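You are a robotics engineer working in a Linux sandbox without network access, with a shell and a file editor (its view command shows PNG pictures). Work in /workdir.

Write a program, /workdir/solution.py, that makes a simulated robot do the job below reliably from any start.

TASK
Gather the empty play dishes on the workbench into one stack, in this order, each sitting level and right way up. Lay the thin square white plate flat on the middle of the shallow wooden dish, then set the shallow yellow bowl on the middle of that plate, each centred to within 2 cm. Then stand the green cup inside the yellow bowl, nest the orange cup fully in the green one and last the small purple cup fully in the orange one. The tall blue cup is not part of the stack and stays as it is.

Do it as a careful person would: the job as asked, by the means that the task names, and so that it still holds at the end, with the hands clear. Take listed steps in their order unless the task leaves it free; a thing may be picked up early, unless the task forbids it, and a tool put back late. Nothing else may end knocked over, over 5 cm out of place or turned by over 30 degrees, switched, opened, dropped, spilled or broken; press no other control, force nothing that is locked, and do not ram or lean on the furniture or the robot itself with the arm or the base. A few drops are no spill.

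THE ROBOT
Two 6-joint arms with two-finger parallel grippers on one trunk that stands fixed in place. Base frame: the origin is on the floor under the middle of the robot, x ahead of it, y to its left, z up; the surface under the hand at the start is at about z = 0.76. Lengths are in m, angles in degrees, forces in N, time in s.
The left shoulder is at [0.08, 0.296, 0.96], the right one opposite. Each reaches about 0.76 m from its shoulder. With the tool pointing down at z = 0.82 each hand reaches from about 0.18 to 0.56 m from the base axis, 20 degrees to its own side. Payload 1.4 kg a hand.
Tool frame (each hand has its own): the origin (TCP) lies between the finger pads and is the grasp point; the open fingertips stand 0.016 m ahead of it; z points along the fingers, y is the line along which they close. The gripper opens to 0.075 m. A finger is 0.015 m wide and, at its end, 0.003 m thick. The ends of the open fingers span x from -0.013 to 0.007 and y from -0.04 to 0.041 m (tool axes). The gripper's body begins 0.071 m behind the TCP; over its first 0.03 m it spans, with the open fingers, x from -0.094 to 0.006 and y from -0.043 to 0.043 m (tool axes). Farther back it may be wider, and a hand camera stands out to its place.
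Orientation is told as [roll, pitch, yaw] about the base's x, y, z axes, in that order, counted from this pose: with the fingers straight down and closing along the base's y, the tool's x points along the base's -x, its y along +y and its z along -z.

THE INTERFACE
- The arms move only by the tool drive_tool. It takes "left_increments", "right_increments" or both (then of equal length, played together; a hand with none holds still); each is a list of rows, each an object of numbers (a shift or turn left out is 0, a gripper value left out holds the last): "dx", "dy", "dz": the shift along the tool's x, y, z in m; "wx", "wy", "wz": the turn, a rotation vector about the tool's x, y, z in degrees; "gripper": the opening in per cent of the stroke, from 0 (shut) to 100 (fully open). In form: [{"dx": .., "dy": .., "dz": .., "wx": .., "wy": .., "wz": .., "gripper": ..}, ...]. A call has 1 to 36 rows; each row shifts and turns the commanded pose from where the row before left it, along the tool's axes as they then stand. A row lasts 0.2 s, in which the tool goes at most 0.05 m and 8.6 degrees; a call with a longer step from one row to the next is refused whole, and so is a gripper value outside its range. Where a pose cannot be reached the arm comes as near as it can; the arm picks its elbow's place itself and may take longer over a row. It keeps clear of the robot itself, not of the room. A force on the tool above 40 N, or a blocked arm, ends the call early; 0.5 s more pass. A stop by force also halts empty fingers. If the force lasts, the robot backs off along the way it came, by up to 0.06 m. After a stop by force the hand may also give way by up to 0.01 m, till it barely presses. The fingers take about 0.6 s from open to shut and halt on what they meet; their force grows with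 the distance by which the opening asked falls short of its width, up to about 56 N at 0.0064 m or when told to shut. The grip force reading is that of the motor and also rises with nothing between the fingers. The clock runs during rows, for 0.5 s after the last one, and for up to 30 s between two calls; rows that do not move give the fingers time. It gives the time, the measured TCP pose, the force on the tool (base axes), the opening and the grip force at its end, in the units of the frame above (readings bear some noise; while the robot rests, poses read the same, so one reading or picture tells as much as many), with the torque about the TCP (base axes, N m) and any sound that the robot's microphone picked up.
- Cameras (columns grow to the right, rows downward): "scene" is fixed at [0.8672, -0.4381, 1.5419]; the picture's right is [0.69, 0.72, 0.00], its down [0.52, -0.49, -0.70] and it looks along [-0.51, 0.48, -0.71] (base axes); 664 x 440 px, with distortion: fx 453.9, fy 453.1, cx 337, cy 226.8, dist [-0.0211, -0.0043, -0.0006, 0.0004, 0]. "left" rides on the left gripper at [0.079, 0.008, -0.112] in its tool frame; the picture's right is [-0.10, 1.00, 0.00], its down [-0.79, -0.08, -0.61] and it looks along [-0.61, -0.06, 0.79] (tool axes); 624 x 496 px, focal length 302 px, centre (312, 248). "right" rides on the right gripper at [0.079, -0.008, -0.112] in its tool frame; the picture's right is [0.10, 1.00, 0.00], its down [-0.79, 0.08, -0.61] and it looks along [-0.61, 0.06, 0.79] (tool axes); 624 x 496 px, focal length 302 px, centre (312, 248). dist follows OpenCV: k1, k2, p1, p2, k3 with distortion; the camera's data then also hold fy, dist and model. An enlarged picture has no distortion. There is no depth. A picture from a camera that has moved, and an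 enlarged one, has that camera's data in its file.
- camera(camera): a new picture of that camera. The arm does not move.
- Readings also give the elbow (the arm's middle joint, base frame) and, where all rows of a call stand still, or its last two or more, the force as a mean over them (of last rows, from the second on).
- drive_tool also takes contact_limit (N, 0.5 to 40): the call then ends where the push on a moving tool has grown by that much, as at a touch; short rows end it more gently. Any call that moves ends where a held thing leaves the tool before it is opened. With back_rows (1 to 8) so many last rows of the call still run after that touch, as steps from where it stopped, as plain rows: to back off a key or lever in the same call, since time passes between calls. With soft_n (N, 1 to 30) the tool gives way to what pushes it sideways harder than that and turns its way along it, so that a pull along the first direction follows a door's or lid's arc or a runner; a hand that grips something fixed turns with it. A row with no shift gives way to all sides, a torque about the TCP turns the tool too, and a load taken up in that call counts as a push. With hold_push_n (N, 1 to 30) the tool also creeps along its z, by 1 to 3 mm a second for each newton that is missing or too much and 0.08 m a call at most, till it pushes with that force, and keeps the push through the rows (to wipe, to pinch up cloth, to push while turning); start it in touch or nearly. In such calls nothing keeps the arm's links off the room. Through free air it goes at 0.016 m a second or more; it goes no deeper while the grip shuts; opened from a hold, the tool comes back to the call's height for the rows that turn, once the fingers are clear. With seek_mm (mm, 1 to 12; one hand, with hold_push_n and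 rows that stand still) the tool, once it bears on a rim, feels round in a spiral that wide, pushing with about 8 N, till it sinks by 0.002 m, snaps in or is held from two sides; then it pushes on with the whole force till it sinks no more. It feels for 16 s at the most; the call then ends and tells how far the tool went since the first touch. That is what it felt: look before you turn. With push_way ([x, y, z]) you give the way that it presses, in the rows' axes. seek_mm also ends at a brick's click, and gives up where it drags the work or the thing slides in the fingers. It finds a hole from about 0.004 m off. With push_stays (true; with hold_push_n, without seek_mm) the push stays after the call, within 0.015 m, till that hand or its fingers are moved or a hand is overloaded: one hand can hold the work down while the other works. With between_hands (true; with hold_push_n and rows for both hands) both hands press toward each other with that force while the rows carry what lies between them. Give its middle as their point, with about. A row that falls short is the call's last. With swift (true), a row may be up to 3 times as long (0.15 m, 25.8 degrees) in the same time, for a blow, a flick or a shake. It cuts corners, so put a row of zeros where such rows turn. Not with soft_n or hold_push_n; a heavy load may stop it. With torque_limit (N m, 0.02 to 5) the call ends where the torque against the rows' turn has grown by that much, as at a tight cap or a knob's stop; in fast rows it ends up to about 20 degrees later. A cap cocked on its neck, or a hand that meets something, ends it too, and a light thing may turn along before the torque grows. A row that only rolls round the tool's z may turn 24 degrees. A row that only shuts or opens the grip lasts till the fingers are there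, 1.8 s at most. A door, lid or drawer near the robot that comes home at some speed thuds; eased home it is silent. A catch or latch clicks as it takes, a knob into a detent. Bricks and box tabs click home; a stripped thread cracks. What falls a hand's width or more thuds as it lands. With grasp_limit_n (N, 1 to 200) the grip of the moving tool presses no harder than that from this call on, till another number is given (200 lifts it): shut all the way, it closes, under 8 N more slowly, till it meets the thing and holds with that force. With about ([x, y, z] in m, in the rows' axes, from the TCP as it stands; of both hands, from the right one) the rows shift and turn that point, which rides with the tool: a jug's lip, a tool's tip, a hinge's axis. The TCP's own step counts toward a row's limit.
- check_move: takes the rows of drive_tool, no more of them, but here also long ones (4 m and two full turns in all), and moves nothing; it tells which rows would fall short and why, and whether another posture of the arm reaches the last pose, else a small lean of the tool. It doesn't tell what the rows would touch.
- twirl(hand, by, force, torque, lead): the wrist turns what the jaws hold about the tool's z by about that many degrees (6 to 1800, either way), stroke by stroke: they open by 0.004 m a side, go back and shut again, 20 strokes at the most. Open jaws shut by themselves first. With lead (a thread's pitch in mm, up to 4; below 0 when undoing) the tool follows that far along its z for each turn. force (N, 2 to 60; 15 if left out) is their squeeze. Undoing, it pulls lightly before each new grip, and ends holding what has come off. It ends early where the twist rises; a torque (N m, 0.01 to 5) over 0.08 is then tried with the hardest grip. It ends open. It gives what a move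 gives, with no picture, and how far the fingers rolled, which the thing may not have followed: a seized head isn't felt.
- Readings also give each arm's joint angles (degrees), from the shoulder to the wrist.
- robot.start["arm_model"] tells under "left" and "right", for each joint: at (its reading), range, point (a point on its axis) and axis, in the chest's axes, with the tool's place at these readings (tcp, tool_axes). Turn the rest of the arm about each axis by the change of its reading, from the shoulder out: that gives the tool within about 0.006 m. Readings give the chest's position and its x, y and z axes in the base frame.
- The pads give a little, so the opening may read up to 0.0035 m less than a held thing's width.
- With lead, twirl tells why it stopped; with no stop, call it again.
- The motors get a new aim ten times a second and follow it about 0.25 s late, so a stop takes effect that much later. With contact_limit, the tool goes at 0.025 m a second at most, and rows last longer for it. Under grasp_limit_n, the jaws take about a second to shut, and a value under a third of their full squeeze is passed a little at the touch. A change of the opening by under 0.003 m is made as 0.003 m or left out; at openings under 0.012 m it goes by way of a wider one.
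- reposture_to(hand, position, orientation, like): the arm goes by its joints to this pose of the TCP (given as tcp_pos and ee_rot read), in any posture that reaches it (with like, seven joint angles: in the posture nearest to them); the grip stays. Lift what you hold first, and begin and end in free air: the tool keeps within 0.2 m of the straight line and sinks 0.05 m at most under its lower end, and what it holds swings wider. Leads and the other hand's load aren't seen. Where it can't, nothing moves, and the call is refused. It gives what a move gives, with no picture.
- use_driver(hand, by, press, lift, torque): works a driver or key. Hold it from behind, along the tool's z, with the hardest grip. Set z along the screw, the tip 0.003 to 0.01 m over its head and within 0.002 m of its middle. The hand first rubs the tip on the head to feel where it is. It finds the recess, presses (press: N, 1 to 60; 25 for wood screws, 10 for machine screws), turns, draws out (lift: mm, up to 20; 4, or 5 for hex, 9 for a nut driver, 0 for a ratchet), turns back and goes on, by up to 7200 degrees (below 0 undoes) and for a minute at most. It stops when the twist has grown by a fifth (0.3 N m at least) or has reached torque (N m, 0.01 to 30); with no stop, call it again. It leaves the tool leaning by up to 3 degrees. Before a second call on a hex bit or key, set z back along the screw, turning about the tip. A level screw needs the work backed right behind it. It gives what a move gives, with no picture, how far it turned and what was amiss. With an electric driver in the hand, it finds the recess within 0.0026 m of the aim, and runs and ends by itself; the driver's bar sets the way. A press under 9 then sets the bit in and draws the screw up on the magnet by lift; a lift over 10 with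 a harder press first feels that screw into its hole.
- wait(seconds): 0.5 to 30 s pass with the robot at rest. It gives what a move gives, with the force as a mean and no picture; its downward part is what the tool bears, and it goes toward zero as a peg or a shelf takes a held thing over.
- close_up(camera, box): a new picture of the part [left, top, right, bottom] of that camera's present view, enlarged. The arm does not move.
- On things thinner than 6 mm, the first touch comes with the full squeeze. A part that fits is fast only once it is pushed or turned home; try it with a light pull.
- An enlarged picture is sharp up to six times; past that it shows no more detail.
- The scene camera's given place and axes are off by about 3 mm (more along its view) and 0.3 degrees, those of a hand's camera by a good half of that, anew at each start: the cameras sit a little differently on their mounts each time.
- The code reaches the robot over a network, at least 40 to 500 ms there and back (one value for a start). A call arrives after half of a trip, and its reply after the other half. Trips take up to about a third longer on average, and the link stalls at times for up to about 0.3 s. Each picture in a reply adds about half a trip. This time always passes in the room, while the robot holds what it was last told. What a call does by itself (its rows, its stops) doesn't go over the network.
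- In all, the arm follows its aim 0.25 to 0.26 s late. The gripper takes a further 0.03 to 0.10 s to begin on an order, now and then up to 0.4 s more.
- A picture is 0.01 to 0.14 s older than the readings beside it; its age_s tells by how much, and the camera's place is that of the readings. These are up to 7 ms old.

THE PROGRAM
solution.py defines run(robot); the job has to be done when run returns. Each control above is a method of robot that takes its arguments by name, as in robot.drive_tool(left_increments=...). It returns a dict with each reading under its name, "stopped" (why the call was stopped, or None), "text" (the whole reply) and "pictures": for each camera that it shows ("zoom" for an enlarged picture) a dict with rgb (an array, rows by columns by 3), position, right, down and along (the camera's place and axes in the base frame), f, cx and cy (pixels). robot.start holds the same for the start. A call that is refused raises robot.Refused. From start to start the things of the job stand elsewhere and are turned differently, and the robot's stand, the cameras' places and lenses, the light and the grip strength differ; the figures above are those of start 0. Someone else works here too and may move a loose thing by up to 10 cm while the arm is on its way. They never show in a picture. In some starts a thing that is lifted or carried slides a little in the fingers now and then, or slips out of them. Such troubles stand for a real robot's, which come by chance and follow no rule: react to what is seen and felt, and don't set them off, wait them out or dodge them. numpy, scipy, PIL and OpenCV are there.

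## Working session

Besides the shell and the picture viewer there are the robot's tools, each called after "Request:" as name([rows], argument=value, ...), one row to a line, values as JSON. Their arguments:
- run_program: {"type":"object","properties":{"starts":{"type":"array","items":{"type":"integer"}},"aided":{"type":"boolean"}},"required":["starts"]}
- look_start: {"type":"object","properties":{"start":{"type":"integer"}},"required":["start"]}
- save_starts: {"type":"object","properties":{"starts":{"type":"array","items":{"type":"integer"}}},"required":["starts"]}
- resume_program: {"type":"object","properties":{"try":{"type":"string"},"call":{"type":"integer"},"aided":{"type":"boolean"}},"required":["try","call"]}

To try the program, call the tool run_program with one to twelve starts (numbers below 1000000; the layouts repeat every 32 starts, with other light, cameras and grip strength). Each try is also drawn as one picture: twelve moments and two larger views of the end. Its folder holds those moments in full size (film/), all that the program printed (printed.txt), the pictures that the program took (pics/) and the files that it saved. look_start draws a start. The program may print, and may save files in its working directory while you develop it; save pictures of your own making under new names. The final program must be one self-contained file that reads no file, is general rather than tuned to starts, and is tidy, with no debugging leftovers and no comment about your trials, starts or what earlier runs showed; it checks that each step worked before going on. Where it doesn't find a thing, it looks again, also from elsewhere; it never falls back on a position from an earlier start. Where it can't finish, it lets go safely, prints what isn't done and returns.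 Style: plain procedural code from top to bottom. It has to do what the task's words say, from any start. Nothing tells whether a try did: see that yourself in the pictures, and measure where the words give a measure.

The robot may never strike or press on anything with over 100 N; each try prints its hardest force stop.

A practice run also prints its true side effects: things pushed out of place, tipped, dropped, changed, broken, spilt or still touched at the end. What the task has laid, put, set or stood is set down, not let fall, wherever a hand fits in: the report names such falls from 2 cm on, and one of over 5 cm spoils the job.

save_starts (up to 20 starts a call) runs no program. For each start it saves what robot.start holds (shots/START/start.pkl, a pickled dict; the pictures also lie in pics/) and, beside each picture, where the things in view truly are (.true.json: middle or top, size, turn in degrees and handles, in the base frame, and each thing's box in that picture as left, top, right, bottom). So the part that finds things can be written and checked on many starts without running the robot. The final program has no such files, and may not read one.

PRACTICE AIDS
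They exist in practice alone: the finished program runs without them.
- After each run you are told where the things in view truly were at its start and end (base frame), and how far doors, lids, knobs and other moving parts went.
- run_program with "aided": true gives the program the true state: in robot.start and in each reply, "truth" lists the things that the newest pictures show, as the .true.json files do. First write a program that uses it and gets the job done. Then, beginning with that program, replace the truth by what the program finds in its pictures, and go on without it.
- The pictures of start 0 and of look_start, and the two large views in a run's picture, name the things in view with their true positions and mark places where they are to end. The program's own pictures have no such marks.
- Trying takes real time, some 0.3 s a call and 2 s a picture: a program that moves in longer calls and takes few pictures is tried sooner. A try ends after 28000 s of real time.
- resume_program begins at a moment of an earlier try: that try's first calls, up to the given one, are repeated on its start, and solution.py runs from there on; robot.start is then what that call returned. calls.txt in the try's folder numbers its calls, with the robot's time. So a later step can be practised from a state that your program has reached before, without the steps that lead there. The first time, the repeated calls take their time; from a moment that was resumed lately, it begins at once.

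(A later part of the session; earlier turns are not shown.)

```bash
cd /workdir; cat dev/p2_vision.py
```

```text
# ---------------------------------------------------------------- pictures

def colour_gain(picture, otherwise):
    """Gains of the colour channels that give the bench's wood its usual colour."""
    image = cv2.blur(picture["rgb"].astype(np.float32) / 255, (5, 5))
    wood = (abs(cv2.cvtColor(image, cv2.COLOR_RGB2HSV) - [31, 0.54, 0.58]) < [8, 0.16, 0.33]).all(2)
    if wood.mean() < 0.08:
        return otherwise
    return WOOD / np.median(image[wood] / image[wood][:, :1], 0)


def make_view(picture, gain):
    """A picture as a colour-balanced pinhole view."""
    rgb, f = picture["rgb"], picture["f"]
    if "dist" in picture:
        lens = np.array([[f, 0, picture["cx"]], [0, picture.get("fy", f), picture["cy"]], [0, 0, 1]])
        ideal = np.array([[f, 0, picture["cx"]], [0, f, picture["cy"]], [0, 0, 1]])
        rgb = cv2.undistort(rgb, lens, np.array(picture["dist"], float), None, ideal)
    image = cv2.GaussianBlur((rgb * gain / 255).astype(np.float32), (0, 0), 0.8)
    axes = np.array([picture["right"], picture["down"], picture["along"]], float)
    return {"pos": np.array(picture["position"], float), "axes": Rotation.from_matrix(axes).as_matrix(),
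            "f": f, "centre": np.array([picture["cx"], picture["cy"]]) - 0.5, "image": image,
            "hsv": cv2.cvtColor(image, cv2.COLOR_RGB2HSV), "free": np.ones(image.shape[:2], np.float32)}


def project(view, points):
    local = (points - view["pos"]) @ view["axes"].T
    return view["centre"] + view["f"] * local[..., :2] / np.maximum(local[..., 2:], 0.01)


def sample(image, pixels):
    """Interpolated image values at an array of pixels; zero outside the picture."""
    grid = pixels.reshape(-1, pixels.shape[-2], 2).astype(np.float32)
    values = cv2.remap(image, grid[..., 0], grid[..., 1], cv2.INTER_LINEAR)
    return values.reshape(pixels.shape[:-1] + image.shape[2:])


def colour_mask(view, kind):
    hue, saturation, value = cv2.split(view["hsv"])
    if kind == "plate":
        pale = saturation < np.clip(0.7 - 0.55 * value, 0.33, 0.44)
        mask = pale & (value > 0.2) & ((saturation < 0.15) | (hue < 90))
    else:
        low, high, least = HUES[kind]
        off = abs((hue - (low + high) / 2 + 180) % 360 - 180)
        mask = (off < (high - low) / 2) & (saturation > least) & (value > 0.03)
    return mask.astype(np.float32)


def hidden(view, points, others):
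    """Which points lie behind one of the other pieces, given as (kind, pose), or deep in the
    bowl, whose glow changes their colour."""
    result = np.zeros(len(points), bool)
    for kind, (p, R) in others:
        start, ray = (points - p) @ R, (view["pos"] - points) @ R
        if kind == "plate":
            t = (PLATE_THICK / 2 - start[:, 2]) / (ray[:, 2] + 1e-9)
            hit = start + t[:, None] * ray
            result |= (t > 0.005) & (t < 1) & (abs(hit[:, :2]).max(1) < PLATE_HALF + 0.003)
        elif kind in ROUND:
            rim, foot, height = ROUND[kind]
            flare = (rim - foot) / height
            radius = foot + 0.0005 + flare * start[:, 2]
            a = (ray[:, :2] ** 2).sum(1) - (flare * ray[:, 2]) ** 2 + 1e-12
            b = (start[:, :2] * ray[:, :2]).sum(1) - radius * flare * ray[:, 2]
            square = b * b - a * ((start[:, :2] ** 2).sum(1) - radius ** 2)
            for sign in (1, -1):
                t = (-b + sign * np.sqrt(np.maximum(square, 0))) / a
                z = start[:, 2] + t * ray[:, 2]
                result |= (square > 0) & (t > 0) & (t < 1) & (z > -0.001) & (z < height + 0.001)
            floor = start - start[:, 2:] / (ray[:, 2:] + 1e-9) * ray
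            result |= (start[:, 2] < -0.003) & (ray[:, 2] > 0) & (np.hypot(*floor[:, :2].T) < foot)
            if kind == "bowl":
                result |= (abs(start[:, 2] - 0.016) < 0.014) & (np.hypot(*start[:, :2].T) < radius + 0.003)
    return result


def outline(view, kind, pose, others, top_only=False):
    """Visible sample points on a piece's edges, with their outward directions in the picture,
    the width in pixels of the bright rim band (zero on the silhouette) and their weights."""
    local = corners(kind)
    n = len(local) // 2
    points = placed(pose, local[:n] if top_only else local)
    hull = cv2.convexHull(project(view, points).astype(np.float32), returnPoints=False)[:, 0]
    pairs = [] if kind == "dish" else list(zip(hull, np.roll(hull, -1)))
    edges = [(points[a], points[b], 0.0, 1.0 if kind == "plate" or max(a, b) < n else 0.4) for a, b in pairs]
    if kind != "plate" and (view["pos"] - points[0]) @ pose[1][:, 2] > 0.01:
        band = 0.0035 if kind == "dish" else WALL
        middle = points if kind == "dish" else placed(pose, local - WALL / 2 * np.vstack([ring(n), ring(n)]))
        edges += [(middle[a], middle[(a + 1) % n], band, 1.0) for a in range(n)
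                  if (a, (a + 1) % n) not in pairs and ((a + 1) % n, a) not in pairs]
    rows = []
    for a, b, band, weight in edges:
        along = np.diff(project(view, np.array([a, b])), axis=0)[0]
        count = int(np.clip(np.linalg.norm(along) / 4, 1, 60))
        normal = unit(np.array([along[1], -along[0]]))
        across = band * unit(np.cross(b - a, pose[1][:, 2]))
        width = abs((project(view, a + across) - project(view, a)) @ normal)
        for t in (np.arange(count) + 0.5) / count:
            rows.append([*(a + t * (b - a)), *normal, max(width, 1.5) if band else 0, weight, weight / (1 + count / 10)])
    rows = np.array(rows)
    seen = sample(view["free"], project(view, rows[None, :, :3]))[0] > 0.99
    rows = rows[seen & ~hidden(view, rows[:, :3], others)]
    return rows[:, :3], rows[:, 3:5], rows[:, 5], rows[:, 6:].T, len(rows) / len(seen)


def find_edges(view, mask, pixels, normals, widths, reach, by_colour):
    """How far along its normal each sample's edge lies, and whether one was found."""
    steps = np.arange(-reach, reach + 0.01, 0.5)

    def profile(image, shift):
        offsets = steps[None, :] + np.reshape(shift, (-1, 1))
        return sample(image, pixels[:, None] + offsets[..., None] * normals[:, None])

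    image = view["image"]
    inside = sum(profile(mask, -k) for k in (1.5, 3, 4.5)) / 3
    outside = sum(profile(mask, k) for k in (1.5, 3, 4.5)) / 3
    if by_colour:
        score = inside - outside - 0.3
    else:
        before, after = profile(image, -0.9), profile(image, 0.9)
        change = np.linalg.norm(after - before, axis=2) / (np.linalg.norm(after + before, axis=2) + 0.1)
        belongs = np.maximum(inside, profile(mask, -8))
        score = 4 * np.sqrt(change) * (belongs > 0.3) * (1 - 0.5 * outside) - 0.4
    light = np.log(image.sum(2) + 0.08)
    side = widths / 2 + 1.2
    crest = (profile(light, -widths / 5) + profile(light, widths / 5)) / 2
    falls = np.array([crest - profile(light, -side), crest - profile(light, side)])
    ridge = np.sqrt(np.maximum(falls, 0)).sum(0) * (profile(mask, 0) + inside + outside > 0.5) - 0.22
    score = np.where(widths[:, None] > 0, ridge, score)
    score = cv2.GaussianBlur(score, (5, 1), 1.0, borderType=cv2.BORDER_REPLICATE)
    best = np.argmax(score * (1 - 0.4 * (steps / reach) ** 2), 1)
    rows, at = np.arange(len(pixels)), np.clip(best, 1, len(steps) - 2)
    left, peak, right = score[rows, at - 1], score[rows, at], score[rows, at + 1]
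    shift = np.clip((right - left) / np.maximum(2 * (2 * peak - left - right), 1e-6), -1, 1)
    return steps[at] + 0.5 * shift, (peak > 0) & (best == at)


def refine(view, kind, pose, prior, spread, others, stages, top_only=False):
    """Fit a pose to the picture's edges.  spread holds the six deviations (base axes) expected
    from the prior pose.  Returns the pose, the share of edge points that agree and the share seen."""
    mask = colour_mask(view, kind)
    p, R = pose
    agree = seen = 0.0
    for reach, by_colour in stages:
        points, normals, widths, (weights, trust), seen = outline(view, kind, (p, R), others, top_only)
        if len(points) < 10:
            return (p, R), 0.0, seen
        offsets, found = find_edges(view, mask, project(view, points), normals, widths, reach, by_colour)
        local = (points - view["pos"]) @ view["axes"].T
        depth = local[:, 2:]
        slope = (np.c_[normals, -(normals * local[:, :2]).sum(1) / depth[:, 0]] * view["f"] / depth) @ view["axes"]
        jacobian = np.c_[slope, np.cross(points - p, slope), widths == 0]
        drift = np.r_[p - prior[0], rotvec_of(R @ prior[1].T), 0]
        step = np.zeros(7)
        for scale in (1, 0.5, 0.3, 0.25, 0.25):
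            w = found * trust / (1 + ((offsets - jacobian @ step) / max(0.6, scale * reach)) ** 2)
            normal = jacobian.T @ (jacobian * w[:, None]) + np.diag(spread ** -2.0)
            step = np.linalg.solve(normal, jacobian.T @ (w * offsets) - drift / spread ** 2)
        p, R = p + step[:3], turn(step[3:6]) @ R
        misfit = (offsets - jacobian @ step) / max(1.2, 0.0007 * view["f"] / depth.mean())
        agree = np.average(found / (1 + misfit ** 4), weights=weights)
    return (p, R), agree, seen


def fit(view, kind, prior, spread, others=(), start=None):
    """The pose of a piece near the prior (or near start), with the two shares of refine."""
    shift, rise, lean, spin = spread
    spread = np.array([shift, shift, rise, *np.radians([lean, lean, spin]), 0.4])
    pose = start or prior
    size = view["f"] / np.linalg.norm(pose[0] - view["pos"])
    reach = float(np.clip(round(0.007 * size), 4, 22))
    coarse = [(reach, True), (reach, True), (max(4, reach // 2), True), (max(4, reach // 3), True)]
    fine = [(max(3, reach // 3), False), (3, False), (3, False), (2.5, False)]
    pose = refine(view, kind, pose, prior, spread, others, coarse)[0]
    results = []
    for phase in np.arange(3) * 2 * np.pi / 3 / SIDES[kind] if kind in ROUND else [0.0]:
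        spun = turn(phase * UP)
        results.append(refine(view, kind, (pose[0], pose[1] @ spun), (prior[0], prior[1] @ spun),
                              spread, others, fine))
    if kind == "plate" and unit(view["pos"] - pose[0]) @ pose[1][:, 2] > 0.38:
        results.append(refine(view, kind, pose, prior, spread, others, fine, top_only=True))
    return max(results, key=lambda result: result[1])


def best_fit(view, kind, prior, spread, others, starts):
    return max((fit(view, kind, prior, spread, others, start) for start in [prior] + starts), key=lambda r: r[1])


def best_of(scores, poses, count, apart=0.03):
    """The best few poses that lie well apart."""
    picks = []
    places = np.array([pose[0] for pose in poses])
    scores = np.array(scores, float)
    while len(picks) < count and scores.max() > 0:
        i = scores.argmax()
        picks.append((poses[i], scores[i]))
        scores[np.linalg.norm(places - places[i], axis=1) < apart] = 0
    return picks


def search_colour(view, kind, z, area, rotations, count):
    """Places at height z within area (x, x, y, y) where a piece's silhouette matches its colour."""
    mask = colour_mask(view, kind) * view["free"]
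    local = corners(kind)
    x, y = np.meshgrid(np.arange(area[0], area[1], 0.004), np.arange(area[2], area[3], 0.004))
    grid = np.stack([x, y, z + 0 * x], -1)
    filled = sample(cv2.blur(mask, (9, 9)), project(view, grid + rotations[0] @ local.mean(0)))
    grid = grid[filled > 0.15][:30000]
    if not len(grid):
        return []
    scores = []
    for R in rotations:
        pixels = project(view, grid[:, None] + local @ R.T)
        centre = pixels.mean(1, keepdims=True)
        if kind == "plate":
            rim = np.concatenate([pixels[:, :4] * t + np.roll(pixels[:, :4], 1, 1) * (1 - t)
                                  for t in (0, 0.25, 0.5, 0.75)], 1)
        else:
            rim = np.take_along_axis(pixels, np.argmax(pixels @ ring(14)[:, :2].T, 1)[..., None], 1)
        rings = ((0.4, 0.3), (0.7, 0.35), (0.88, 0.35), (1.15, -0.5), (1.35, -0.5))
        scores.append(sum(w * sample(mask, centre + k * (rim - centre)).mean(1) for k, w in rings))
    poses = [(p, rotations[i]) for p, i in zip(grid, np.argmax(scores, 0))]
    return best_of(np.max(scores, 0), poses, count)


def search_across(view, group, others, reach, count):
    """Poses for the first of a group of pieces, (kind, pose), that shift the group's outlines onto
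    their colours: as if the pieces had been shifted, and as if the camera had been turned."""
    p, R = group[0][1]
    distance = np.linalg.norm(p - view["pos"])
    ray = (p - view["pos"]) / distance
    across = unit(np.cross(ray, view["axes"][1]))
    a, b = np.meshgrid(*[np.arange(-reach, reach, 0.002)] * 2)
    shifts = a.reshape(-1, 1) * across + b.reshape(-1, 1) * np.cross(ray, across)
    turns = turn(np.cross(ray, shifts) / distance)
    scores = np.zeros(len(shifts))
    for kind, pose in group:
        points, normals, widths, _, _ = outline(view, kind, pose, [other for other in others if other[0] != kind])
        if (widths == 0).any():
            mask = cv2.blur(colour_mask(view, kind), (3, 3))
            pixels = project(view, view["pos"] + np.einsum("kij,nj->kni", turns, points[widths == 0] - view["pos"]))
            step = 0.003 * view["f"] / distance * normals[widths == 0]
            contrast = (sample(mask, pixels - step) - sample(mask, pixels + step)) * sample(view["free"], pixels)
            scores += contrast.sum(1) / (len(points) + 30)
    picks = best_of(scores, list(zip(p + shifts, turns @ R)), count, 0.008)
    return [pose for pose, _ in picks] + [(pose[0], R) for pose, _ in picks[:1]]


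def search_dish(view, area, count):
    """Places on the bench where four bright ridges on wood form the dish's square."""
    cell = 0.002
    x, y = np.meshgrid(np.arange(area[0] - 0.1, area[1] + 0.1, cell), np.arange(area[2] - 0.1, area[3] + 0.1, cell))
    pixels = project(view, np.stack([x, y, BENCH + DISH_HEIGHT + 0 * x], -1))
    light = np.log(sample(cv2.GaussianBlur(view["image"].sum(2), (0, 0), 0.5), pixels) + 0.08)
    light = cv2.GaussianBlur(light, (0, 0), 0.8)
    wood = cv2.erode(sample(colour_mask(view, "dish") * view["free"], pixels), np.ones((3, 3)))
    xx, xy, yy = (cv2.Sobel(light, cv2.CV_32F, i, 2 - i) / 4 for i in (2, 1, 0))
    yaws = np.radians(np.arange(0, 90, 3))
    scores = []
    for yaw in yaws:
        sides = []
        for k in range(4):
            c, s = np.cos(yaw + k * np.pi / 2), np.sin(yaw + k * np.pi / 2)
            ridge = np.clip(-(c * c * xx + 2 * c * s * xy + s * s * yy) / 0.025, -0.2, 1) * wood
            total = np.zeros_like(ridge)
            for t in np.linspace(-0.045, 0.045, 12):
                dx, dy = round((DISH_RIM * c - t * s) / cell), round((DISH_RIM * s + t * c) / cell)
                total += np.roll(ridge, (-dy, -dx), (0, 1))
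            sides.append(total / 12)
        scores.append(np.sort(sides, 0)[:3].mean(0))
    score, yaw = np.max(scores, 0), yaws[np.argmax(scores, 0)]
    keep = (score > 0.1) & (score == cv2.dilate(score, np.ones((5, 5))))
    keep &= (x > area[0]) & (x < area[1]) & (y > area[2]) & (y < area[3])
    poses = [upright(a, b, BENCH, c) for a, b, c in zip(x[keep], y[keep], yaw[keep])]
    return best_of(score[keep], poses, count) if poses else []


def search(view, kind, z, area, count=1):
    """Candidate poses, with scores, of a piece that stands level at height z."""
    if kind == "dish":
        return search_dish(view, area, count)
    yaws = np.radians(np.arange(0, 90, 10)) if kind == "plate" else [0.0]
    return search_colour(view, kind, z, area, [turn(yaw * UP) for yaw in yaws], count)


def find_box(view, near):
    """The teal box next to a place, as a block (pose, half sizes), or None."""
    mask = cv2.morphologyEx(colour_mask(view, "box") * (1 - colour_mask(view, "green")),
                            cv2.MORPH_CLOSE, np.ones((7, 7)))
    x, y = np.meshgrid(near[0] + np.arange(-0.32, 0.32, 0.01), near[1] + np.arange(-0.32, 0.32, 0.01))
    top = sample(mask, project(view, np.stack([x, y, BENCH + BOX_HEIGHT + 0 * x], -1))) > 0.5
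    count, labels = cv2.connectedComponents(cv2.morphologyEx(top.astype(np.uint8), cv2.MORPH_OPEN, np.ones((5, 5))))
    parts = [np.stack([x[labels == i], y[labels == i]], 1) for i in range(1, count)]
    if not parts:
        return None
    part = max(parts, key=lambda part: len(part) / np.linalg.norm(part.mean(0) - near[:2]) ** 2)
    middle, size, angle = cv2.minAreaRect(part.astype(np.float32))
    return upright(*middle, BENCH, np.radians(angle)), np.r_[np.array(size) / 2 + 0.015, BOX_HEIGHT]
```

```bash
cd /workdir; cat dev/p3_arm.py dev/p4_look.py
```

```text
# ---------------------------------------------------------------- the arms

def joints_for(hand, p, R):
    """Joint angles for one or many tool poses; the arm comes out straight where it is too short."""
    x, z = R[..., 0], R[..., 2]
    wrist = p - HAND_OFFSET * x - HAND * z - SHOULDERS[hand]
    swing = np.arctan2(wrist[..., 1], wrist[..., 0])
    out = np.stack([np.cos(swing), np.sin(swing), 0 * swing], -1)
    pitch = np.arctan2(-(z * out).sum(-1), -z[..., 2]) + np.pi
    far = (wrist * out).sum(-1) - SHOULDER - WRIST * np.sin(pitch)
    high = wrist[..., 2] - WRIST * np.cos(pitch)
    cosine = (far ** 2 + high ** 2 - UPPER_ARM ** 2 - FOREARM ** 2) / (2 * UPPER_ARM * FOREARM)
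    bend = np.arccos(np.clip(cosine, -1, np.cos(np.radians(LOWEST[2] - ELBOW_OFFSET))))
    lift = np.arctan2(far, high) - np.arctan2(FOREARM * np.sin(bend), UPPER_ARM + FOREARM * np.cos(bend))
    elbow = bend + np.radians(ELBOW_OFFSET)
    sway = np.arcsin(np.clip((z * np.cross(UP, out)).sum(-1), -1, 1))
    unrolled = np.cos(pitch)[..., None] * out - np.sin(pitch)[..., None] * UP
    roll = np.arctan2((np.cross(unrolled, x) * z).sum(-1), (unrolled * x).sum(-1))
    return np.degrees(np.stack([swing, lift, elbow, pitch - lift - elbow, sway, roll], -1))


def arm_at(hand, joints):
    """The tool's pose at these joint angles, and the places of shoulder, elbow and the two wrist joints."""
    swing, lift, elbow, flex, sway, roll = np.moveaxis(np.radians(joints)[..., None], -2, 0)
    out = np.concatenate([np.cos(swing), np.sin(swing), 0 * swing], -1)

    def way(angle):
        return np.sin(angle) * out + np.cos(angle) * UP

    pitch = lift + elbow + flex
    links = np.cumsum([SHOULDERS[hand] + SHOULDER * out, UPPER_ARM * way(lift),
                       FOREARM * way(lift + elbow - np.radians(ELBOW_OFFSET)), WRIST * way(pitch)], 0)
    z = np.cos(sway) * way(pitch) + np.sin(sway) * np.cross(UP, out)
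    x = np.cos(roll) * way(pitch + np.pi / 2) + np.sin(roll) * np.cross(z, way(pitch + np.pi / 2))
    return (links[3] + HAND_OFFSET * x + HAND * z, np.stack([x, np.cross(z, x), z], -1)), links


def arm_balls(hand, p, R, opening):
    """Centres and radii of balls that fill the fingers, the hand with its camera and the forearm."""
    finger = [(0.001, 0.0015, 0.011, 0.006), (-0.002, 0.0025, 0.0, 0.009), (-0.008, 0.004, -0.015, 0.014),
              (-0.004, 0.008, -0.035, 0.012), (-0.028, 0.008, -0.035, 0.012), (-0.005, 0.011, -0.058, 0.014),
              (-0.035, 0.011, -0.058, 0.014), (-0.06, 0.011, -0.06, 0.014), (-0.082, 0.011, -0.068, 0.014)]
    balls = [(x, side * (opening / 2 + y), z, r) for side in (1, -1) for x, y, z, r in finger]
    balls += [(x, y, -0.09, 0.021) for x in (-0.075, -0.044, -0.013) for y in (-0.027, 0.027)]
    balls += [(-0.044, 0, -0.125, 0.036), (-0.044, 0, -0.166, 0.045),
              (0.01, 0, -0.125, 0.015), (0.045, 0, -0.125, 0.015), (0.085, 0, -0.12, 0.025)]
    balls = np.array(balls)
    _, elbow, wrist, _ = arm_at(hand, joints_for(hand, p, R))[1]
    forearm = [wrist + t * (elbow - wrist) for t in (0, 0.2, 0.4, 0.6, 0.8, 1)]
    centres = [p[..., None, :] + np.einsum("...ij,nj->...ni", R, balls[:, :3]), np.stack(forearm, -2)]
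    return np.concatenate(centres, -2), np.r_[balls[:, 3], [0.045] * len(forearm)]


def gaps(job, centres, radii, ignore=()):
    """The least distance of these balls from the bench, the robot's stand, the box and the pieces."""
    solids = [(kind in ROUND, pose, corners(kind).max(0)) for kind, pose in job.things.items() if kind not in ignore]
    solids += [(False, upright(0.03, 0, BENCH), np.array([0.11, 0.445, 0.085]))]
    solids += [(True, upright(x, y, BENCH), np.array([0.05, 0.05, 0.23])) for x, y, _ in SHOULDERS.values()]
    solids += [(False, *job.box)] if job.box else []
    nearest = centres[..., 2] - BENCH + 0.005
    for is_round, (p, R), size in solids:
        local = (centres - p) @ R
        if is_round:
            aside = np.maximum(np.linalg.norm(local[..., :2], axis=-1) - size[0], 0)
        else:
            aside = np.linalg.norm(np.maximum(abs(local[..., :2]) - size[:2], 0), axis=-1)
        nearest = np.minimum(nearest, np.hypot(aside, np.maximum(abs(local[..., 2] - size[2] / 2) - size[2] / 2, 0)))
    return (nearest - radii).min(-1)


def effort(job, hand, pose, opening, ignore=()):
    """How awkward tool poses are: 0 for easy ones, 1000 or more for those that won't do.
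    Ways of holding the hand that were already tried on the present piece count against them."""
    joints = joints_for(hand, *as_read(job, hand, pose))
    room = np.minimum(joints - LOWEST, HIGHEST - joints) / [20, 20, 55, 24, 20, 25]
    gap = gaps(job, *arm_balls(hand, *pose, opening), ignore)
    strain = (np.clip(1 - room, 0, 1) ** 2 * [3, 3, 8, 6, 4, 3]).sum(-1) + 4 * np.clip(1 - gap / 0.035, 0, 1) ** 2
    strain += sum(np.exp(5 * ((pose[1] * R).sum((-1, -2)) - 3)) for R in job.tried[job.kind])
    return strain + 1000 * ((room < 0.12).any(-1) | (gap < 0.006))


def read_pose(job, hand):
    turned = Rotation.from_euler("xyz", job.now[hand + "_ee_rot"], degrees=True)
    return np.array(job.now[hand + "_tcp_pos"], float), turned.as_matrix() @ DOWN


def tool(job, hand):
    """The tool's pose: its reading, corrected by the error that the cameras last showed."""
    (p, R), (shift, lean) = read_pose(job, hand), job.error[hand]
    return p + shift, lean @ R


def as_read(job, hand, pose):
    """What the readings show when the tool truly is at this pose."""
    shift, lean = job.error[hand]
    return pose[0] - shift, lean.T @ pose[1]


def correct(job, hand, true_pose):
    p, R = read_pose(job, hand)
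    job.error[hand] = true_pose[0] - p, true_pose[1] @ R.T


def send(job, hand, rows, **options):
    job.active = hand
    try:
        reply = job.robot.drive_tool(**{hand + "_increments": rows}, **options)
    except job.robot.Refused as refusal:
        raise Trouble(f"a move of the {hand} arm was refused: {refusal}") from refusal
    job.now.update(reply)
    if reply["stopped"]:
        raise Trouble(f"the {hand} arm was stopped: {reply['stopped']}")


def drive(job, hand, poses, step, opening=None):
    """Move the tool through the poses in straight lines, by at most step in a row.  Friction leaves
    each joint behind its aim, so the aims lead the way by that much."""
    p, R = read_pose(job, hand)
    resting = joints_for(hand, p, R)
    aims = [resting + job.lead[hand]]
    for pose in poses:
        goal, facing = as_read(job, hand, pose)
        twist = rotvec_of(R.T @ facing)
        count = int(max(np.linalg.norm(goal - p) / step, np.linalg.norm(twist) / min(5 * step, 0.1))) + 1
        for t in np.arange(1, count + 1) / count:
            joints = joints_for(hand, p + t * (goal - p), R @ turn(t * twist))
            moving = abs(joints - resting) > 0.1
            job.lead[hand] = np.where(moving, FRICTION * np.sign(joints - resting), job.lead[hand])
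            resting = np.where(moving, joints, resting)
            aims.append(joints + job.lead[hand])
        p, R = goal, facing
    way = list(zip(*arm_at(hand, np.array(aims))[0]))
    rows = []
    for before, after in zip(way, way[1:]):
        move, turned = compose(inverse(before), after)
        values = np.r_[move, np.degrees(rotvec_of(turned))].tolist()
        rows.append(dict(zip(("dx", "dy", "dz", "wx", "wy", "wz"), values)))
    if opening is not None:
        rows[0]["gripper"] = 100 * opening / STROKE
    for first in range(0, len(rows), 35):
        last = min(first + 35, len(rows))
        send(job, hand, rows[first:last] + [{"dx": 0.0}])
        if np.linalg.norm(read_pose(job, hand)[0] - way[last][0]) > 0.04:
            raise Trouble(f"the {hand} arm cannot follow its way")


def reach(job, hand, pose, step=0.008, within=0.0015):
    """Go straight to a pose and make up for what the soft joints leave short."""
    for _ in range(5):
        p, R = tool(job, hand)
        if np.linalg.norm(p - pose[0]) < within and degrees_between(R, pose[1]) < 1.5:
            return
        drive(job, hand, [pose], step)
    if np.linalg.norm(tool(job, hand)[0] - pose[0]) > max(0.006, within):
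        raise Trouble(f"the {hand} arm falls short of its aim")


def touch_down(job, hand):
    """Sink until the soft arm is held up by what it carries."""
    for _ in range(4):
        goal = shifted(tool(job, hand), -0.009 * UP)
        drive(job, hand, [goal], 0.003)
        if tool(job, hand)[0][2] - goal[0][2] > 0.0045:
            job.lead[hand] = job.lead[hand] + joints_for(hand, *goal) - joints_for(hand, *tool(job, hand))
            return
    raise Trouble(f"the {hand} hand feels nothing under its load")


def grip(job, hand, *openings, force=200):
    rows = [{"gripper": 100 * opening / STROKE} for opening in openings]
    send(job, hand, rows + [{"dx": 0.0}], grasp_limit_n=force)


def travel(job, hand, goal, opening=None):
    """Go to a pose along an even change of the joints, high enough to clear everything.
    A vessel in the hand stays level on the way."""
    shift, lean = job.error[hand]
    ends = read_pose(job, hand), as_read(job, hand, goal)
    first, last = (np.clip(joints_for(hand, *pose), LOWEST + 2, HIGHEST - 2) for pose in ends)
    count = int(max(abs(last - first).max() / 4, np.linalg.norm(ends[1][0] - ends[0][0]) / 0.015)) + 2
    p, R = arm_at(hand, np.linspace(first, last, count))[0]
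    held = job.held if job.held is not None and job.held.hand == hand else None
    if held and held.kind != "plate":
        R = np.array([levelling(S @ held.pose[1][:, 2], lean.T @ UP) @ S for S in R])
    width = max(job.now[hand + "_opening"], opening or 0)
    clearance = 0.025 if held else 0.045
    ways = []
    for height in np.arange(p[:, 2].min(), 1.05, 0.01).tolist() or [0]:
        joints = joints_for(hand, np.c_[p[:, :2], np.maximum(p[:, 2], height)], R)
        places, facings = arm_at(hand, np.clip(joints, LOWEST + 2, HIGHEST - 2))[0]
        way = places + shift, lean @ facings
        gap = gaps(job, *arm_balls(hand, *way, width))
        if held:
            load = way[0][:, None] + np.einsum("kij,nj->kni", way[1], placed(held.pose, corners(held.kind)))
            gap = np.minimum(gap, gaps(job, load, 0.0))
        ways.append((min(gap.min(), clearance), -height, way))
        if gap.min() >= clearance:
            break
    way = max(ways, key=lambda way: way[:2])[2]
    drive(job, hand, list(zip(*way)) + [goal], 0.018 if held else 0.025, opening)


def park(job, hand):
    """Take a hand up and to its own side, out of the way."""
    side = np.sign(SHOULDERS[hand][1])
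    pose = arm_at(hand, np.array([side * 45.0, 0, 85, 70, 0, 0]))[0]
    if np.linalg.norm(tool(job, hand)[0] - pose[0]) > 0.04:
        travel(job, hand, pose)


def make_room(job, hand):
    for other in SHOULDERS:
        if other != hand:
            park(job, other)


# ---------------------------------------------------------------- looking

def cover(view, points, margin):
    """Mark what lies behind the hull of these points as not to be trusted."""
    if ((points - view["pos"]) @ view["axes"][2]).min() > 0.01:
        hull = cv2.convexHull(np.clip(project(view, points), -5000, 5000).astype(np.int32))
        cv2.fillConvexPoly(view["free"], hull, 0)
        cv2.polylines(view["free"], [hull], True, 0, 2 * margin)


def cover_hand(job, view, hand, margin):
    pose = tool(job, hand)
    half = job.now[hand + "_opening"] / 2
    for side in (1, -1):
        cuts = [[(x, side * (half + y), z) for x in (low, high) for y in (0, thick)] for z, low, high, thick in FINGER]
        for near, far in zip(cuts, cuts[1:]):
            cover(view, placed(pose, np.array(near + far)), margin)
    body = [(x, y, z) for x in (-0.094, 0.007) for y in (-0.05, 0.05) for z in (-0.071, -0.1)]
    cover(view, placed(pose, np.array(body)), margin)


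def hand_view(job, hand):
    """A new picture of a hand's camera."""
    job.now.update(job.robot.camera(camera=hand))
    picture = job.now["pictures"][hand]
    job.gain[hand] = colour_gain(picture, job.gain[hand])
    view = make_view(picture, job.gain[hand])
    shift, lean = job.error[hand]
    p = read_pose(job, hand)[0]
    view["pos"] = p + shift + lean @ (view["pos"] - p)
    view["axes"] = view["axes"] @ lean.T
    cover_hand(job, view, hand, 6)
    return view


def scene_view(job, around=None):
    """A new picture of the scene camera, enlarged around a place if one is given."""
    if around is None:
        job.now.update(job.robot.camera(camera="scene"))
        job.scene = view = make_view(job.now["pictures"]["scene"], job.gain["scene"])
    else:
        size = np.array(job.scene["free"].shape[::-1])
        half = size / size[1] * 0.11 * job.scene["f"] / np.linalg.norm(around - job.scene["pos"])
        middle = np.clip(project(job.scene, around), half, size - half)
        job.now.update(job.robot.close_up(camera="scene", box=np.r_[middle - half, middle + half].astype(int).tolist()))
        view = make_view(job.now["pictures"]["zoom"], job.gain["scene"])
    for hand in SHOULDERS:
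        cover_hand(job, view, hand, int(0.004 * view["f"]))
        centres, radii = arm_balls(hand, *tool(job, hand), 0.0)
        for centre, radius in zip(centres[18:], radii[18:]):
            cover(view, centre + radius * ring(12) @ view["axes"], int(0.004 * view["f"]))
    return view


def occluders(job, kind):
    others = {other: pose for other, pose in job.things.items() if other != kind}
    if job.held is not None and job.held.kind != kind:
        others[job.held.kind] = compose(tool(job, job.held.hand), job.held.pose)
    return list(others.items())


def near(p, distance):
    return p[0] - distance, p[0] + distance, p[1] - distance, p[1] + distance


def convincing(kind, agree, seen, least_seen=0.3):
    return seen > least_seen and agree > (0.45 if kind == "dish" else 0.55)


def check_hold(job, view):
    """Measure where the held vessel sits in the fingers, in which it may have slid."""
    held = job.held
    hand_pose, others = tool(job, held.hand), occluders(job, held.kind)
    expected = compose(hand_pose, held.pose)
    pose, agree, seen = fit(view, held.kind, expected, (0.004, 0.004, 5, 10), others)
    if held.measured:
        firm = fit(view, held.kind, expected, (0.0004, 0.0004, 0.3, 0.5), others)
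        if firm[1] > agree - 0.08:
            pose, agree, seen = firm
    if not convincing(held.kind, agree, seen, 0.2):
        raise Trouble(f"the {held.kind} is not in the fingers")
    held.pose, held.measured = compose(inverse(hand_pose), pose), True


def sight(job, hand, kind, wide):
    """Look at a standing piece with the hand's camera.  How it seems shifted and tilted tells
    how far the hand is from its reading."""
    view = hand_view(job, hand)
    if job.held is not None:
        check_hold(job, view)
    known, others = job.things[kind], occluders(job, kind)
    spread = (0.012, 0.012, 3, 5) if wide else (0.001, 0.003, 0.5, 0.5) if kind == "plate" else (0.004, 0.003, 1.5, 5)
    group = [(kind, known)] + [(other, pose) for other, pose in job.things.items()
                               if other not in (kind, "dish") and np.linalg.norm((pose[0] - known[0])[:2]) < 0.03]
    starts = search_across(view, group, others, 0.04, 3) if wide else []
    pose, agree, seen = best_fit(view, kind, known, spread, others, starts)
    sure = convincing(kind, agree, seen) if wide else agree > 0.45 and seen > 0.15
    if not sure or np.linalg.norm(pose[0] - known[0]) > 0.04:
        raise Trouble(f"the {kind} is not where it was")
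    if kind in ROUND:
        job.things[kind] = known = known[0], levelling(pose[1][:, 2], known[1][:, 2]) @ pose[1]
    correct(job, hand, compose(known, compose(inverse(pose), tool(job, hand))))


def pick_out(job, view, kind):
    """Search a whole picture for a piece that stands level where such a piece may stand."""
    places = [(BENCH + ROUND["blue"][2], AREA)] if kind == "plate" else []
    places += [(BENCH, AREA)]
    if kind != "dish" and "dish" in job.things:
        places += [(SEATS[kind], near(job.things["dish"][0], 0.04))]
    best = 0.7 if kind == "plate" else 0.0, None
    for z, area in places:
        for start, score in search(view, kind, z, area, 6):
            if score < 0.2 or gaps(job, np.r_[start[0][:2], BENCH + 0.08][None], 0.0, job.things) < 0.02:
                continue
            close = scene_view(job, start[0] + 0.02 * UP) if view is job.scene else view
            pose, agree, seen = fit(close, kind, start, (0.01, 0.001, 0.3, 15), occluders(job, kind))
            if convincing(kind, agree, seen, 0.4) and agree > best[0]:
                best = agree, upright(*pose[0][:2], z, yaw_of(pose[1]))
            if best[0] > 0.8:
                return best[1]
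    return best[1]


def find(job, kind):
    """Search for a piece with the scene camera and then with the hands' cameras from several places."""
    job.things.pop(kind, None)
    pose = pick_out(job, job.scene, kind)
    for hand in SHOULDERS:
        for swing in (-40, -10, 25):
            if pose is None and job.held is None:
                make_room(job, hand)
                joints = np.array([swing * np.sign(SHOULDERS[hand][1]), 5, 82, 84, 0, 0])
                travel(job, hand, arm_at(hand, joints)[0], STROKE)
                pose = pick_out(job, hand_view(job, hand), kind)
    if pose is None:
        raise Trouble(f"the {kind} is not found")
    job.things[kind] = pose
```

```bash
cd /workdir; cat dev/p5_steps.py
```

```text
# ---------------------------------------------------------------- the plate

def holding(job, hand):
    return job.now[hand + "_opening"] > 0.0007


def take_hold(job, hand, kind, pose):
    """Note that a hand now holds a piece, with this pose in the tool's frame."""
    if not holding(job, hand):
        raise Trouble(f"the fingers missed the {kind}")
    del job.things[kind]
    job.held = SimpleNamespace(kind=kind, hand=hand, pose=pose, measured=False, looks=[], taken=tool(job, hand))


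def scoop(side, slant, pitch):
    """Two tool poses in the plate's frame: with the lower of the open fingers under a corner, and
    clamped on that corner.  The camera's side of the hand is towards the plate's +x."""
    sideways = np.array([0.0, -side, 0.0])
    ahead = np.cos(slant) * np.array([1.0, 0, 0]) + np.sin(slant) * sideways
    flat = np.stack([np.cross(side * UP, ahead), side * UP, ahead], 1)
    corner = -unit(np.array([1.0, 0, 0]) + sideways)
    pitched = turn(pitch * np.cross(UP, ahead)) @ flat
    under = 0.044 * corner - 0.012 * UP + pitched @ [-0.001, side * STROKE / 2, -TIP]
    clamped = 0.0425 * corner + PLATE_THICK / 2 * UP + flat @ [-0.001, 0, -TIP]
    return (under, pitched), (clamped, flat)


def before_corner(plate, under, back, up=0.0):
    """The scooping pose, drawn back and raised."""
    pose = compose(plate, under)
    return shifted(pose, up * UP - back * unit(pose[1][:, 2] * [1, 1, 0]))


def lay_poses(seat, quarter, slope, hold):
    """Tool poses for laying the plate on a seat: its far edge stands; the loosened fingers follow it
    a little; its near edge sinks on the open lower finger (two poses); that finger is drawn out; the
    hand is clear."""
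    flat = seat[1] @ turn(quarter * np.pi / 2 * UP)
    R = flat @ turn([0, slope, 0])
    ahead = flat[:, 0]
    edge = seat[0] + (PLATE_HALF - 0.009) * ahead
    stood = compose((edge - PLATE_HALF * R[:, 0], R), inverse(hold))
    deeper = shifted(stood, 0.006 * ahead - 0.003 * UP)
    opened = shifted(deeper, -LAY_OPENING / 2 * R[:, 2])
    start = placed(opened, np.array([0.001, 0, TIP]))[2] - edge[2]
    sunk = []
    for drop in np.array([0.5, 1]) * (start - 0.016):
        height = 2 * PLATE_HALF * np.sin(slope) + opened[0][2] - stood[0][2] - drop
        run = np.sqrt(4 * PLATE_HALF ** 2 - height ** 2) - 2 * PLATE_HALF * np.cos(slope)
        sunk.append(shifted(deeper, (LAY_OPENING / 2 * np.sin(slope) + 0.003 - run) * ahead - drop * UP))
    drawn = shifted(sunk[1], -0.03 * ahead + 0.002 * UP)
    return stood, deeper, *sunk, drawn, shifted(drawn, -0.005 * ahead + 0.05 * UP)


def plan_lay(job, hand, hold, seat):
    """The easiest way to lay the plate that the scene camera can watch: cost, quarter turn and slope."""
    plans = []
    for quarter in range(4):
        for slope in np.radians([40, 47, 54, 61]):
            poses = lay_poses(seat, quarter, slope, hold)
            cost = 2 * effort(job, hand, tuple(map(np.array, zip(*poses))), LAY_OPENING, ("dish", "plate")).mean()
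            plate = compose(poses[0], hold)
            points = placed(plate, corners("plate")[:4] * [0.9, 0.9, 1])
            rays = unit(job.scene["pos"] - points)
            centres, radii = arm_balls(hand, *poses[0], 0.0)
            offsets = centres[None] - points[:, None]
            blocked = (np.linalg.norm(np.cross(offsets, rays[:, None]), axis=2) < radii + 0.005)
            blocked &= (offsets * rays[:, None]).sum(2) > 0
            facing = rays[0] @ plate[1][:, 2]
            cost += 0.6 * blocked.any(1).sum() ** 2 + 6 * np.clip(1 - facing / 0.5, 0, 1.2) ** 2
            plans.append((cost + 4 * (slope - np.radians(47)) ** 2, quarter, slope))
    return min(plans)


def plan_scoop(job):
    """The easiest way to take the plate: cost, hand, quarter turn of the plate's frame, and the scoop."""
    plans = []
    p, R = job.things["plate"]
    for hand in SHOULDERS:
        for side in (1, -1):
            for slant in np.radians([30, 45, 60]):
                later = plan_lay(job, hand, inverse(scoop(side, slant, 0)[1]), seat_of(job, "plate"))[0]
                for pitch in np.radians([6, 10, 14, 17]):
                    under, clamped = scoop(side, slant, pitch)
                    for quarter in range(4):
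                        plate = p, R @ turn(quarter * np.pi / 2 * UP)
                        poses = before_corner(plate, under, 0.05, 0.09), before_corner(plate, under, 0.0)
                        cost = sum(effort(job, hand, pose, STROKE, ("plate", "blue")) for pose in poses)
                        cost += later + 16 * pitch ** 2 + 10 * (pitch > 0.25) + 8 * (slant - np.pi / 4) ** 2
                        plans.append((cost, hand, quarter, (under, clamped)))
    return min(plans, key=lambda plan: plan[0])


def take_plate(job):
    cost, hand, quarter, (under, clamped) = plan_scoop(job)
    if cost >= 400:
        raise Trouble("no hand can both take and lay the plate")
    job.things["plate"] = compose(job.things["plate"], upright(0, 0, 0, quarter * np.pi / 2))
    make_room(job, hand)
    travel(job, hand, before_corner(job.things["plate"], under, 0.05, 0.09), STROKE)
    sight(job, hand, "plate", wide=True)
    plate = job.things["plate"]
    job.refuge = hand, before_corner(plate, under, 0.05)
    for back in (0.05, 0.03):
        reach(job, hand, before_corner(plate, under, back), within=0.004)
        sight(job, hand, "plate", wide=False)
    reach(job, hand, before_corner(plate, under, 0.014), 0.005, within=0.004)
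    reach(job, hand, before_corner(plate, under, 0.0), 0.005, within=0.0025)
    sight(job, hand, "plate", wide=False)
    grip(job, hand, 0.068, 0.06, 0.052, 0.044, 0.036, 0.028, 0.02, 0.012, 0.0, 0.0)
    take_hold(job, hand, "plate", inverse(clamped))
    job.refuge = None
    drive(job, hand, [shifted(tool(job, hand), 0.035 * UP)], 0.008)


def watch_plate(job, rise):
    """Measure the held plate and the dish in one enlarged scene picture."""
    hand, hold = job.held.hand, job.held.pose
    expected = compose(tool(job, hand), hold)
    view = scene_view(job, (expected[0] + job.things["dish"][0]) / 2)
    others = occluders(job, "plate")
    starts = search_across(view, [("plate", expected)], others, 0.035, 1)
    pose, agree, seen = best_fit(view, "plate", expected, (0.008, rise, 3, 6), others, starts)
    if not convincing("plate", agree, seen):
        raise Trouble("the plate is not seen in the fingers")
    correct(job, hand, compose(pose, inverse(hold)))
    pose, agree, seen = fit(view, "dish", job.things["dish"], (0.002, 0.0005, 0.2, 1), occluders(job, "dish"))
    if seen > 0.3 and not convincing("dish", agree, seen):
        raise Trouble("the dish is not where it was")


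def let_plate_down(job, poses):
    hand = job.held.hand
    _, deeper, midway, lowered, drawn, away = poses
    for force in (12, 2):
        grip(job, hand, 0.0, force=force)
    job.held = None
    grip(job, hand, 0.008, 0.014, force=2)
    job.refuge = hand, away
    drive(job, hand, [deeper], 0.004)
    grip(job, hand, 0.022, 0.03, 0.04, LAY_OPENING)
    DBG(job)
    drive(job, hand, [midway, shifted(lowered, 0.003 * UP)], 0.004)
    reach(job, hand, lowered, 0.004, within=0.003)
    DBG(job)
    drive(job, hand, [drawn], 0.004)
    drive(job, hand, [away], 0.015)
    job.refuge = None


def lay_plate(job):
    hand, seat = job.held.hand, seat_of(job, "plate")
    cost, quarter, slope = plan_lay(job, hand, job.held.pose, seat)
    if cost >= 300:
        raise Trouble("the dish is out of reach")
    poses = lay_poses(seat, quarter, slope, job.held.pose)
    stood = poses[0]
    travel(job, hand, shifted(stood, 0.04 * UP))
    job.refuge = hand, tool(job, hand)
    watch_plate(job, 0.003)
    reach(job, hand, shifted(stood, 0.016 * UP), within=0.002)
    watch_plate(job, 0.002)
    reach(job, hand, shifted(stood, 0.007 * UP), 0.005, within=0.002)
    touch_down(job, hand)
    lowest = placed(compose(tool(job, hand), job.held.pose), corners("plate"))[:, 2].min()
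    correct(job, hand, shifted(tool(job, hand), (SEATS["plate"] - 0.002 - lowest) * UP))
    drive(job, hand, [shifted(stood, 0.008 * UP)], 0.005)
    watch_plate(job, 0.001)
    reach(job, hand, shifted(stood, 0.005 * UP), 0.005, within=0.002)
    drive(job, hand, [shifted(stood, -0.002 * UP)], 0.003)
    DBG(job)
    job.things["plate"] = seat
    let_plate_down(job, poses)


# ---------------------------------------------------------------- the bowl and the cups

def pinch(kind, side, pitch):
    """The tool's pose in a vessel's frame with one finger on each face of its wall."""
    rim, _, height = ROUND[kind]
    flare = np.radians(20 if kind == "bowl" else 4)
    depth = 0.012 if kind in NESTED else 0.018
    wall = np.array([np.sin(flare), 0, np.cos(flare)])
    y = side * np.array([np.cos(flare), 0, -np.sin(flare)])
    along = np.cross(wall, y)
    z = -wall * np.cos(pitch) - along * np.sin(pitch)
    ahead = TIP * np.cos(pitch) + max(0.007 * np.sin(pitch), -0.005 * np.sin(pitch))
    p = np.array([rim - 0.002, 0, height]) + 0.003 * along - (depth - ahead) * wall
    return p, np.stack([np.cross(y, z), y, z], 1)


def all_round(pose, grasp):
    """The tool's poses for a grasp taken at every angle round a vessel."""
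    turns = pose[1] @ turn(np.radians(np.arange(0, 360, 8))[:, None] * UP)
    return pose[0] + turns @ grasp[0], turns @ grasp[1]


def looking_pose(pose):
    return shifted(pose, -0.075 * pose[1][..., 2])


def take_effort(job, hand, poses, ignore):
    stages = (poses, shifted(poses, 0.05 * UP), looking_pose(poses))
    return sum(effort(job, hand, stage, PINCH_OPENING, ignore) for stage in stages) / 2


def put_effort(job, hand, kind, poses):
    stages = (shifted(poses, 0.005 * UP), shifted(poses, entry_height(kind) * UP))
    ignore = ORDER[:ORDER.index(kind) + 1]
    return sum(effort(job, hand, stage, PINCH_OPENING, ignore) for stage in stages) * 0.75


def top_of(kind):
    return SEATS[kind] + corners(kind)[:, 2].max()


def entry_height(kind):
    """How far over its seat a vessel is clear of the stack under it."""
    return max(top_of(lower) for lower in ORDER[:ORDER.index(kind)]) - SEATS[kind] + 0.014


def support_of(kind):
    return ORDER[ORDER.index(kind) - 1]


def seat_of(job, kind):
    """A piece's pose when it sits in the middle of the one under it."""
    support = support_of(kind)
    return compose(job.things[support], upright(0, 0, SEATS[kind] - SEATS[support]))


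def plan_pinch(job, kind, source, target):
    """The easiest way to move a vessel from one pose to another: cost, hand and the tool's pose."""
    plans = []
    ignore = ORDER if on_dish(job, source) else [kind]
    for hand in SHOULDERS:
        for side in (1, -1):
            for pitch in np.radians([-12, 0, 10, 20, 28, 36, 44, 52]):
                grasp = pinch(kind, side, pitch)
                poses = all_round(source, grasp)
                taking = take_effort(job, hand, poses, ignore)
                putting = put_effort(job, hand, kind, all_round(target, grasp))
                i = taking.argmin()
                plans.append((taking[i] + min(putting.min(), 2 * RELAY) + 4 * pitch ** 2, hand, (poses[0][i], poses[1][i])))
    return min(plans, key=lambda plan: plan[0])


def take_vessel(job, kind):
    cost, hand, pose = plan_pinch(job, kind, job.things[kind], seat_of(job, kind))
    if cost >= 400:
        raise Trouble(f"no hand can take the {kind}")
    make_room(job, hand)
    travel(job, hand, looking_pose(pose), PINCH_OPENING)
    job.refuge = hand, shifted(pose, 0.04 * UP)
    sight(job, hand, kind, wide=True)
    reach(job, hand, shifted(pose, 0.028 * UP), 0.015, within=0.003)
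    sight(job, hand, kind, wide=False)
    reach(job, hand, pose, within=0.002)
    sight(job, hand, kind, wide=False)
    reach(job, hand, pose)
    grip(job, hand, 0.02, 0.012, 0.0, 0.0)
    take_hold(job, hand, kind, compose(inverse(tool(job, hand)), job.things[kind]))
    drive(job, hand, [shifted(tool(job, hand), 0.025 * UP)], 0.008)
    job.refuge = None
    check_hold(job, hand_view(job, hand))


def over(job, seat, facing, height):
    """The tool's pose, turned about like facing, that has the held vessel in line with a seat and over it."""
    p, R = job.held.pose
    facing = levelling(facing @ R[:, 2], seat[1][:, 2]) @ facing
    return seat[0] + height * seat[1][:, 2] - facing @ p, facing


def look_past_load(job, hover, height):
    """A tool pose near one that hovers this high over the stack, with a free view of the stack's top."""
    held, support = job.held, support_of(job.held.kind)
    back = hover[1][:, 2] / hover[1][2, 2] * [1, 1, 0]
    across = unit(hover[1][:, 1] * [1, 1, 0])
    rim = placed(job.things[support], np.split(corners(support), 2)[0])
    looks = []
    for aside in (0.085, -0.085, 0.06, -0.06):
        for up in (0.0, 0.03, 0.06):
            pose = shifted(hover, (height + up / 2) * back + aside * across + up * UP)
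            load = compose(pose, held.pose)
            others = [(kind, at) for kind, at in job.things.items() if kind != support] + [(held.kind, load)]
            cost = effort(job, held.hand, pose, 0.0) + 8 * np.linalg.norm(pose[0] - tool(job, held.hand)[0])
            cost += 6 * hidden({"pos": placed(pose, CAMERA)}, rim, others).mean() ** 2 - 60 * abs(aside) + 25 * up
            cost += 20 * np.clip(1 - gaps(job, placed(load, corners(held.kind)), 0.0, ORDER[:1] + stacked(job)) / 0.03, 0, 1)
            looks.append((cost + 2 * sum(np.linalg.norm(pose[0] - p) < 0.02 for p in held.looks), pose))
    pose = min(looks, key=lambda look: look[0])[1]
    held.looks.append(pose[0])
    return pose


def stack_vessel(job):
    kind, hand = job.held.kind, job.held.hand
    support, seat, entry = support_of(kind), seat_of(job, kind), entry_height(kind)
    poses = all_round(seat, inverse(job.held.pose))
    costs = put_effort(job, hand, kind, poses)
    facing = poses[1][costs.argmin()]
    travel(job, hand, look_past_load(job, over(job, seat, facing, entry + 0.005), min(entry + 0.02, 0.06)))
    sight(job, hand, support, wide=True)
    travel(job, hand, over(job, seat, facing, entry))
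    job.refuge = hand, tool(job, hand)
    sight(job, hand, support, wide=False)
    reach(job, hand, over(job, seat, facing, entry - 0.006))
    sight(job, hand, support, wide=False)
    if kind in NESTED:
        tips = placed(over(job, seat, facing, 0), np.array([[0.007, 0, TIP], [-0.005, 0, TIP]]))
        lowest = top_of(support) - SEATS[kind] + 0.003 - ((tips - seat[0]) @ seat[1][:, 2]).min()
        reach(job, hand, over(job, seat, facing, entry - 0.012), within=0.002)
        drive(job, hand, [over(job, seat, facing, lowest + 0.012)], 0.005)
        sight(job, hand, support, wide=False)
        drive(job, hand, [over(job, seat, facing, lowest)], 0.003)
        let_go(job, seat)
    else:
        reach(job, hand, over(job, seat, facing, 0.009), within=0.002)
        sight(job, hand, support, wide=False)
        reach(job, hand, over(job, seat, facing, 0.006), 0.004)
        drive(job, hand, [over(job, seat, facing, -0.001)], 0.002)
        if kind == "green":
            level_in_bowl(job, seat, facing)
        let_go(job, seat)


def level_in_bowl(job, seat, facing):
    """The bowl's sloping wall holds the green cup at any small tilt, so it is set straight before it is let go."""
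    hand = job.held.hand
    for _ in range(3):
        sight(job, hand, "bowl", wide=False)
        p, R = compose(tool(job, hand), job.held.pose)
        DBG4("SEAT level", (p - seat[0]) * 1000, tilt_of(R), _S.T["green"]["tilt"], np.array(_S.T["green"]["centre"]) * 1000 - np.array(_S.T["bowl"]["centre"]) * 1000)
        if tilt_of(R) < 1.5 and p[2] - seat[0][2] < 0.003:
            return
        drive(job, hand, [over(job, seat, facing, np.clip(p[2] - seat[0][2] - 0.003, -0.001, 0.002))], 0.002)


def let_go(job, place):
    """Open the fingers at once, so that the vessel has no time to swing in them, and lift the hand."""
    hand = job.held.hand
    job.things[job.held.kind] = place
    job.held = None
    grip(job, hand, PINCH_OPENING)
    drive(job, hand, [shifted(tool(job, hand), 0.04 * UP)], 0.01)
    job.refuge = None


def bare_spots(job):
    """Places on the bench that show nothing but wood, those that both hands reach best first."""
    view = scene_view(job)
    wood = colour_mask(view, "dish")
    spots = [upright(x, y, BENCH) for x in np.arange(0.3, 0.5, 0.03) for y in np.arange(-0.4, 0.41, 0.04)]
    disc = np.vstack([radius * ring(16) for radius in (0.02, 0.045, 0.07)])
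    taken = np.array([pose[0] for pose in job.things.values()] + [np.zeros(3)])
    spots = [spot for spot in spots if np.linalg.norm((taken - spot[0])[:, :2], axis=1).min() > 0.13
             and sample(wood, project(view, (spot[0] + disc)[None])).mean() > 0.9]
    return sorted(spots, key=lambda spot: np.linalg.norm(spot[0] - MIDDLE[0]))


def set_aside(job):
    """Set what a hand holds down on a bare part of the bench."""
    kind, hand = job.held.kind, job.held.hand
    for spot in bare_spots(job):
        if kind == "plate":
            cost, quarter, slope = plan_lay(job, hand, job.held.pose, spot)
            poses = lay_poses(spot, quarter, slope, job.held.pose)
            pose = poses[0]
        else:
            poses = all_round(spot, inverse(job.held.pose))
            costs = effort(job, hand, poses, PINCH_OPENING)
            cost, pose = 5 * costs.min(), (poses[0][costs.argmin()], poses[1][costs.argmin()])
        if cost < 15:
            break
    else:
        raise Trouble(f"there is no room to set the {kind} down")
    travel(job, hand, shifted(pose, 0.03 * UP))
    reach(job, hand, shifted(pose, 0.014 * UP), within=0.004)
    touch_down(job, hand)
    correct(job, hand, shifted(tool(job, hand), (pose[0][2] - 0.002 - tool(job, hand)[0][2]) * UP))
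    if kind == "plate":
        job.things[kind] = spot
        let_plate_down(job, poses)
    else:
        let_go(job, spot)


def place(job):
    """Put the held piece on the stack.  If that is a strain and another grasp does better, set it aside for that."""
    kind, hand = job.held.kind, job.held.hand
    if kind == "plate":
        return lay_plate(job)
    seat = seat_of(job, kind)
    cost = put_effort(job, hand, kind, all_round(seat, inverse(job.held.pose))).min()
    if cost > RELAY and cost > plan_pinch(job, kind, MIDDLE, seat)[0] + 1:
        return set_aside(job)
    if cost >= 400:
        raise Trouble("the stack is out of reach")
    return stack_vessel(job)


def on_dish(job, pose):
    return np.linalg.norm(pose[0][:2] - job.things["dish"][0][:2]) < 0.05
```

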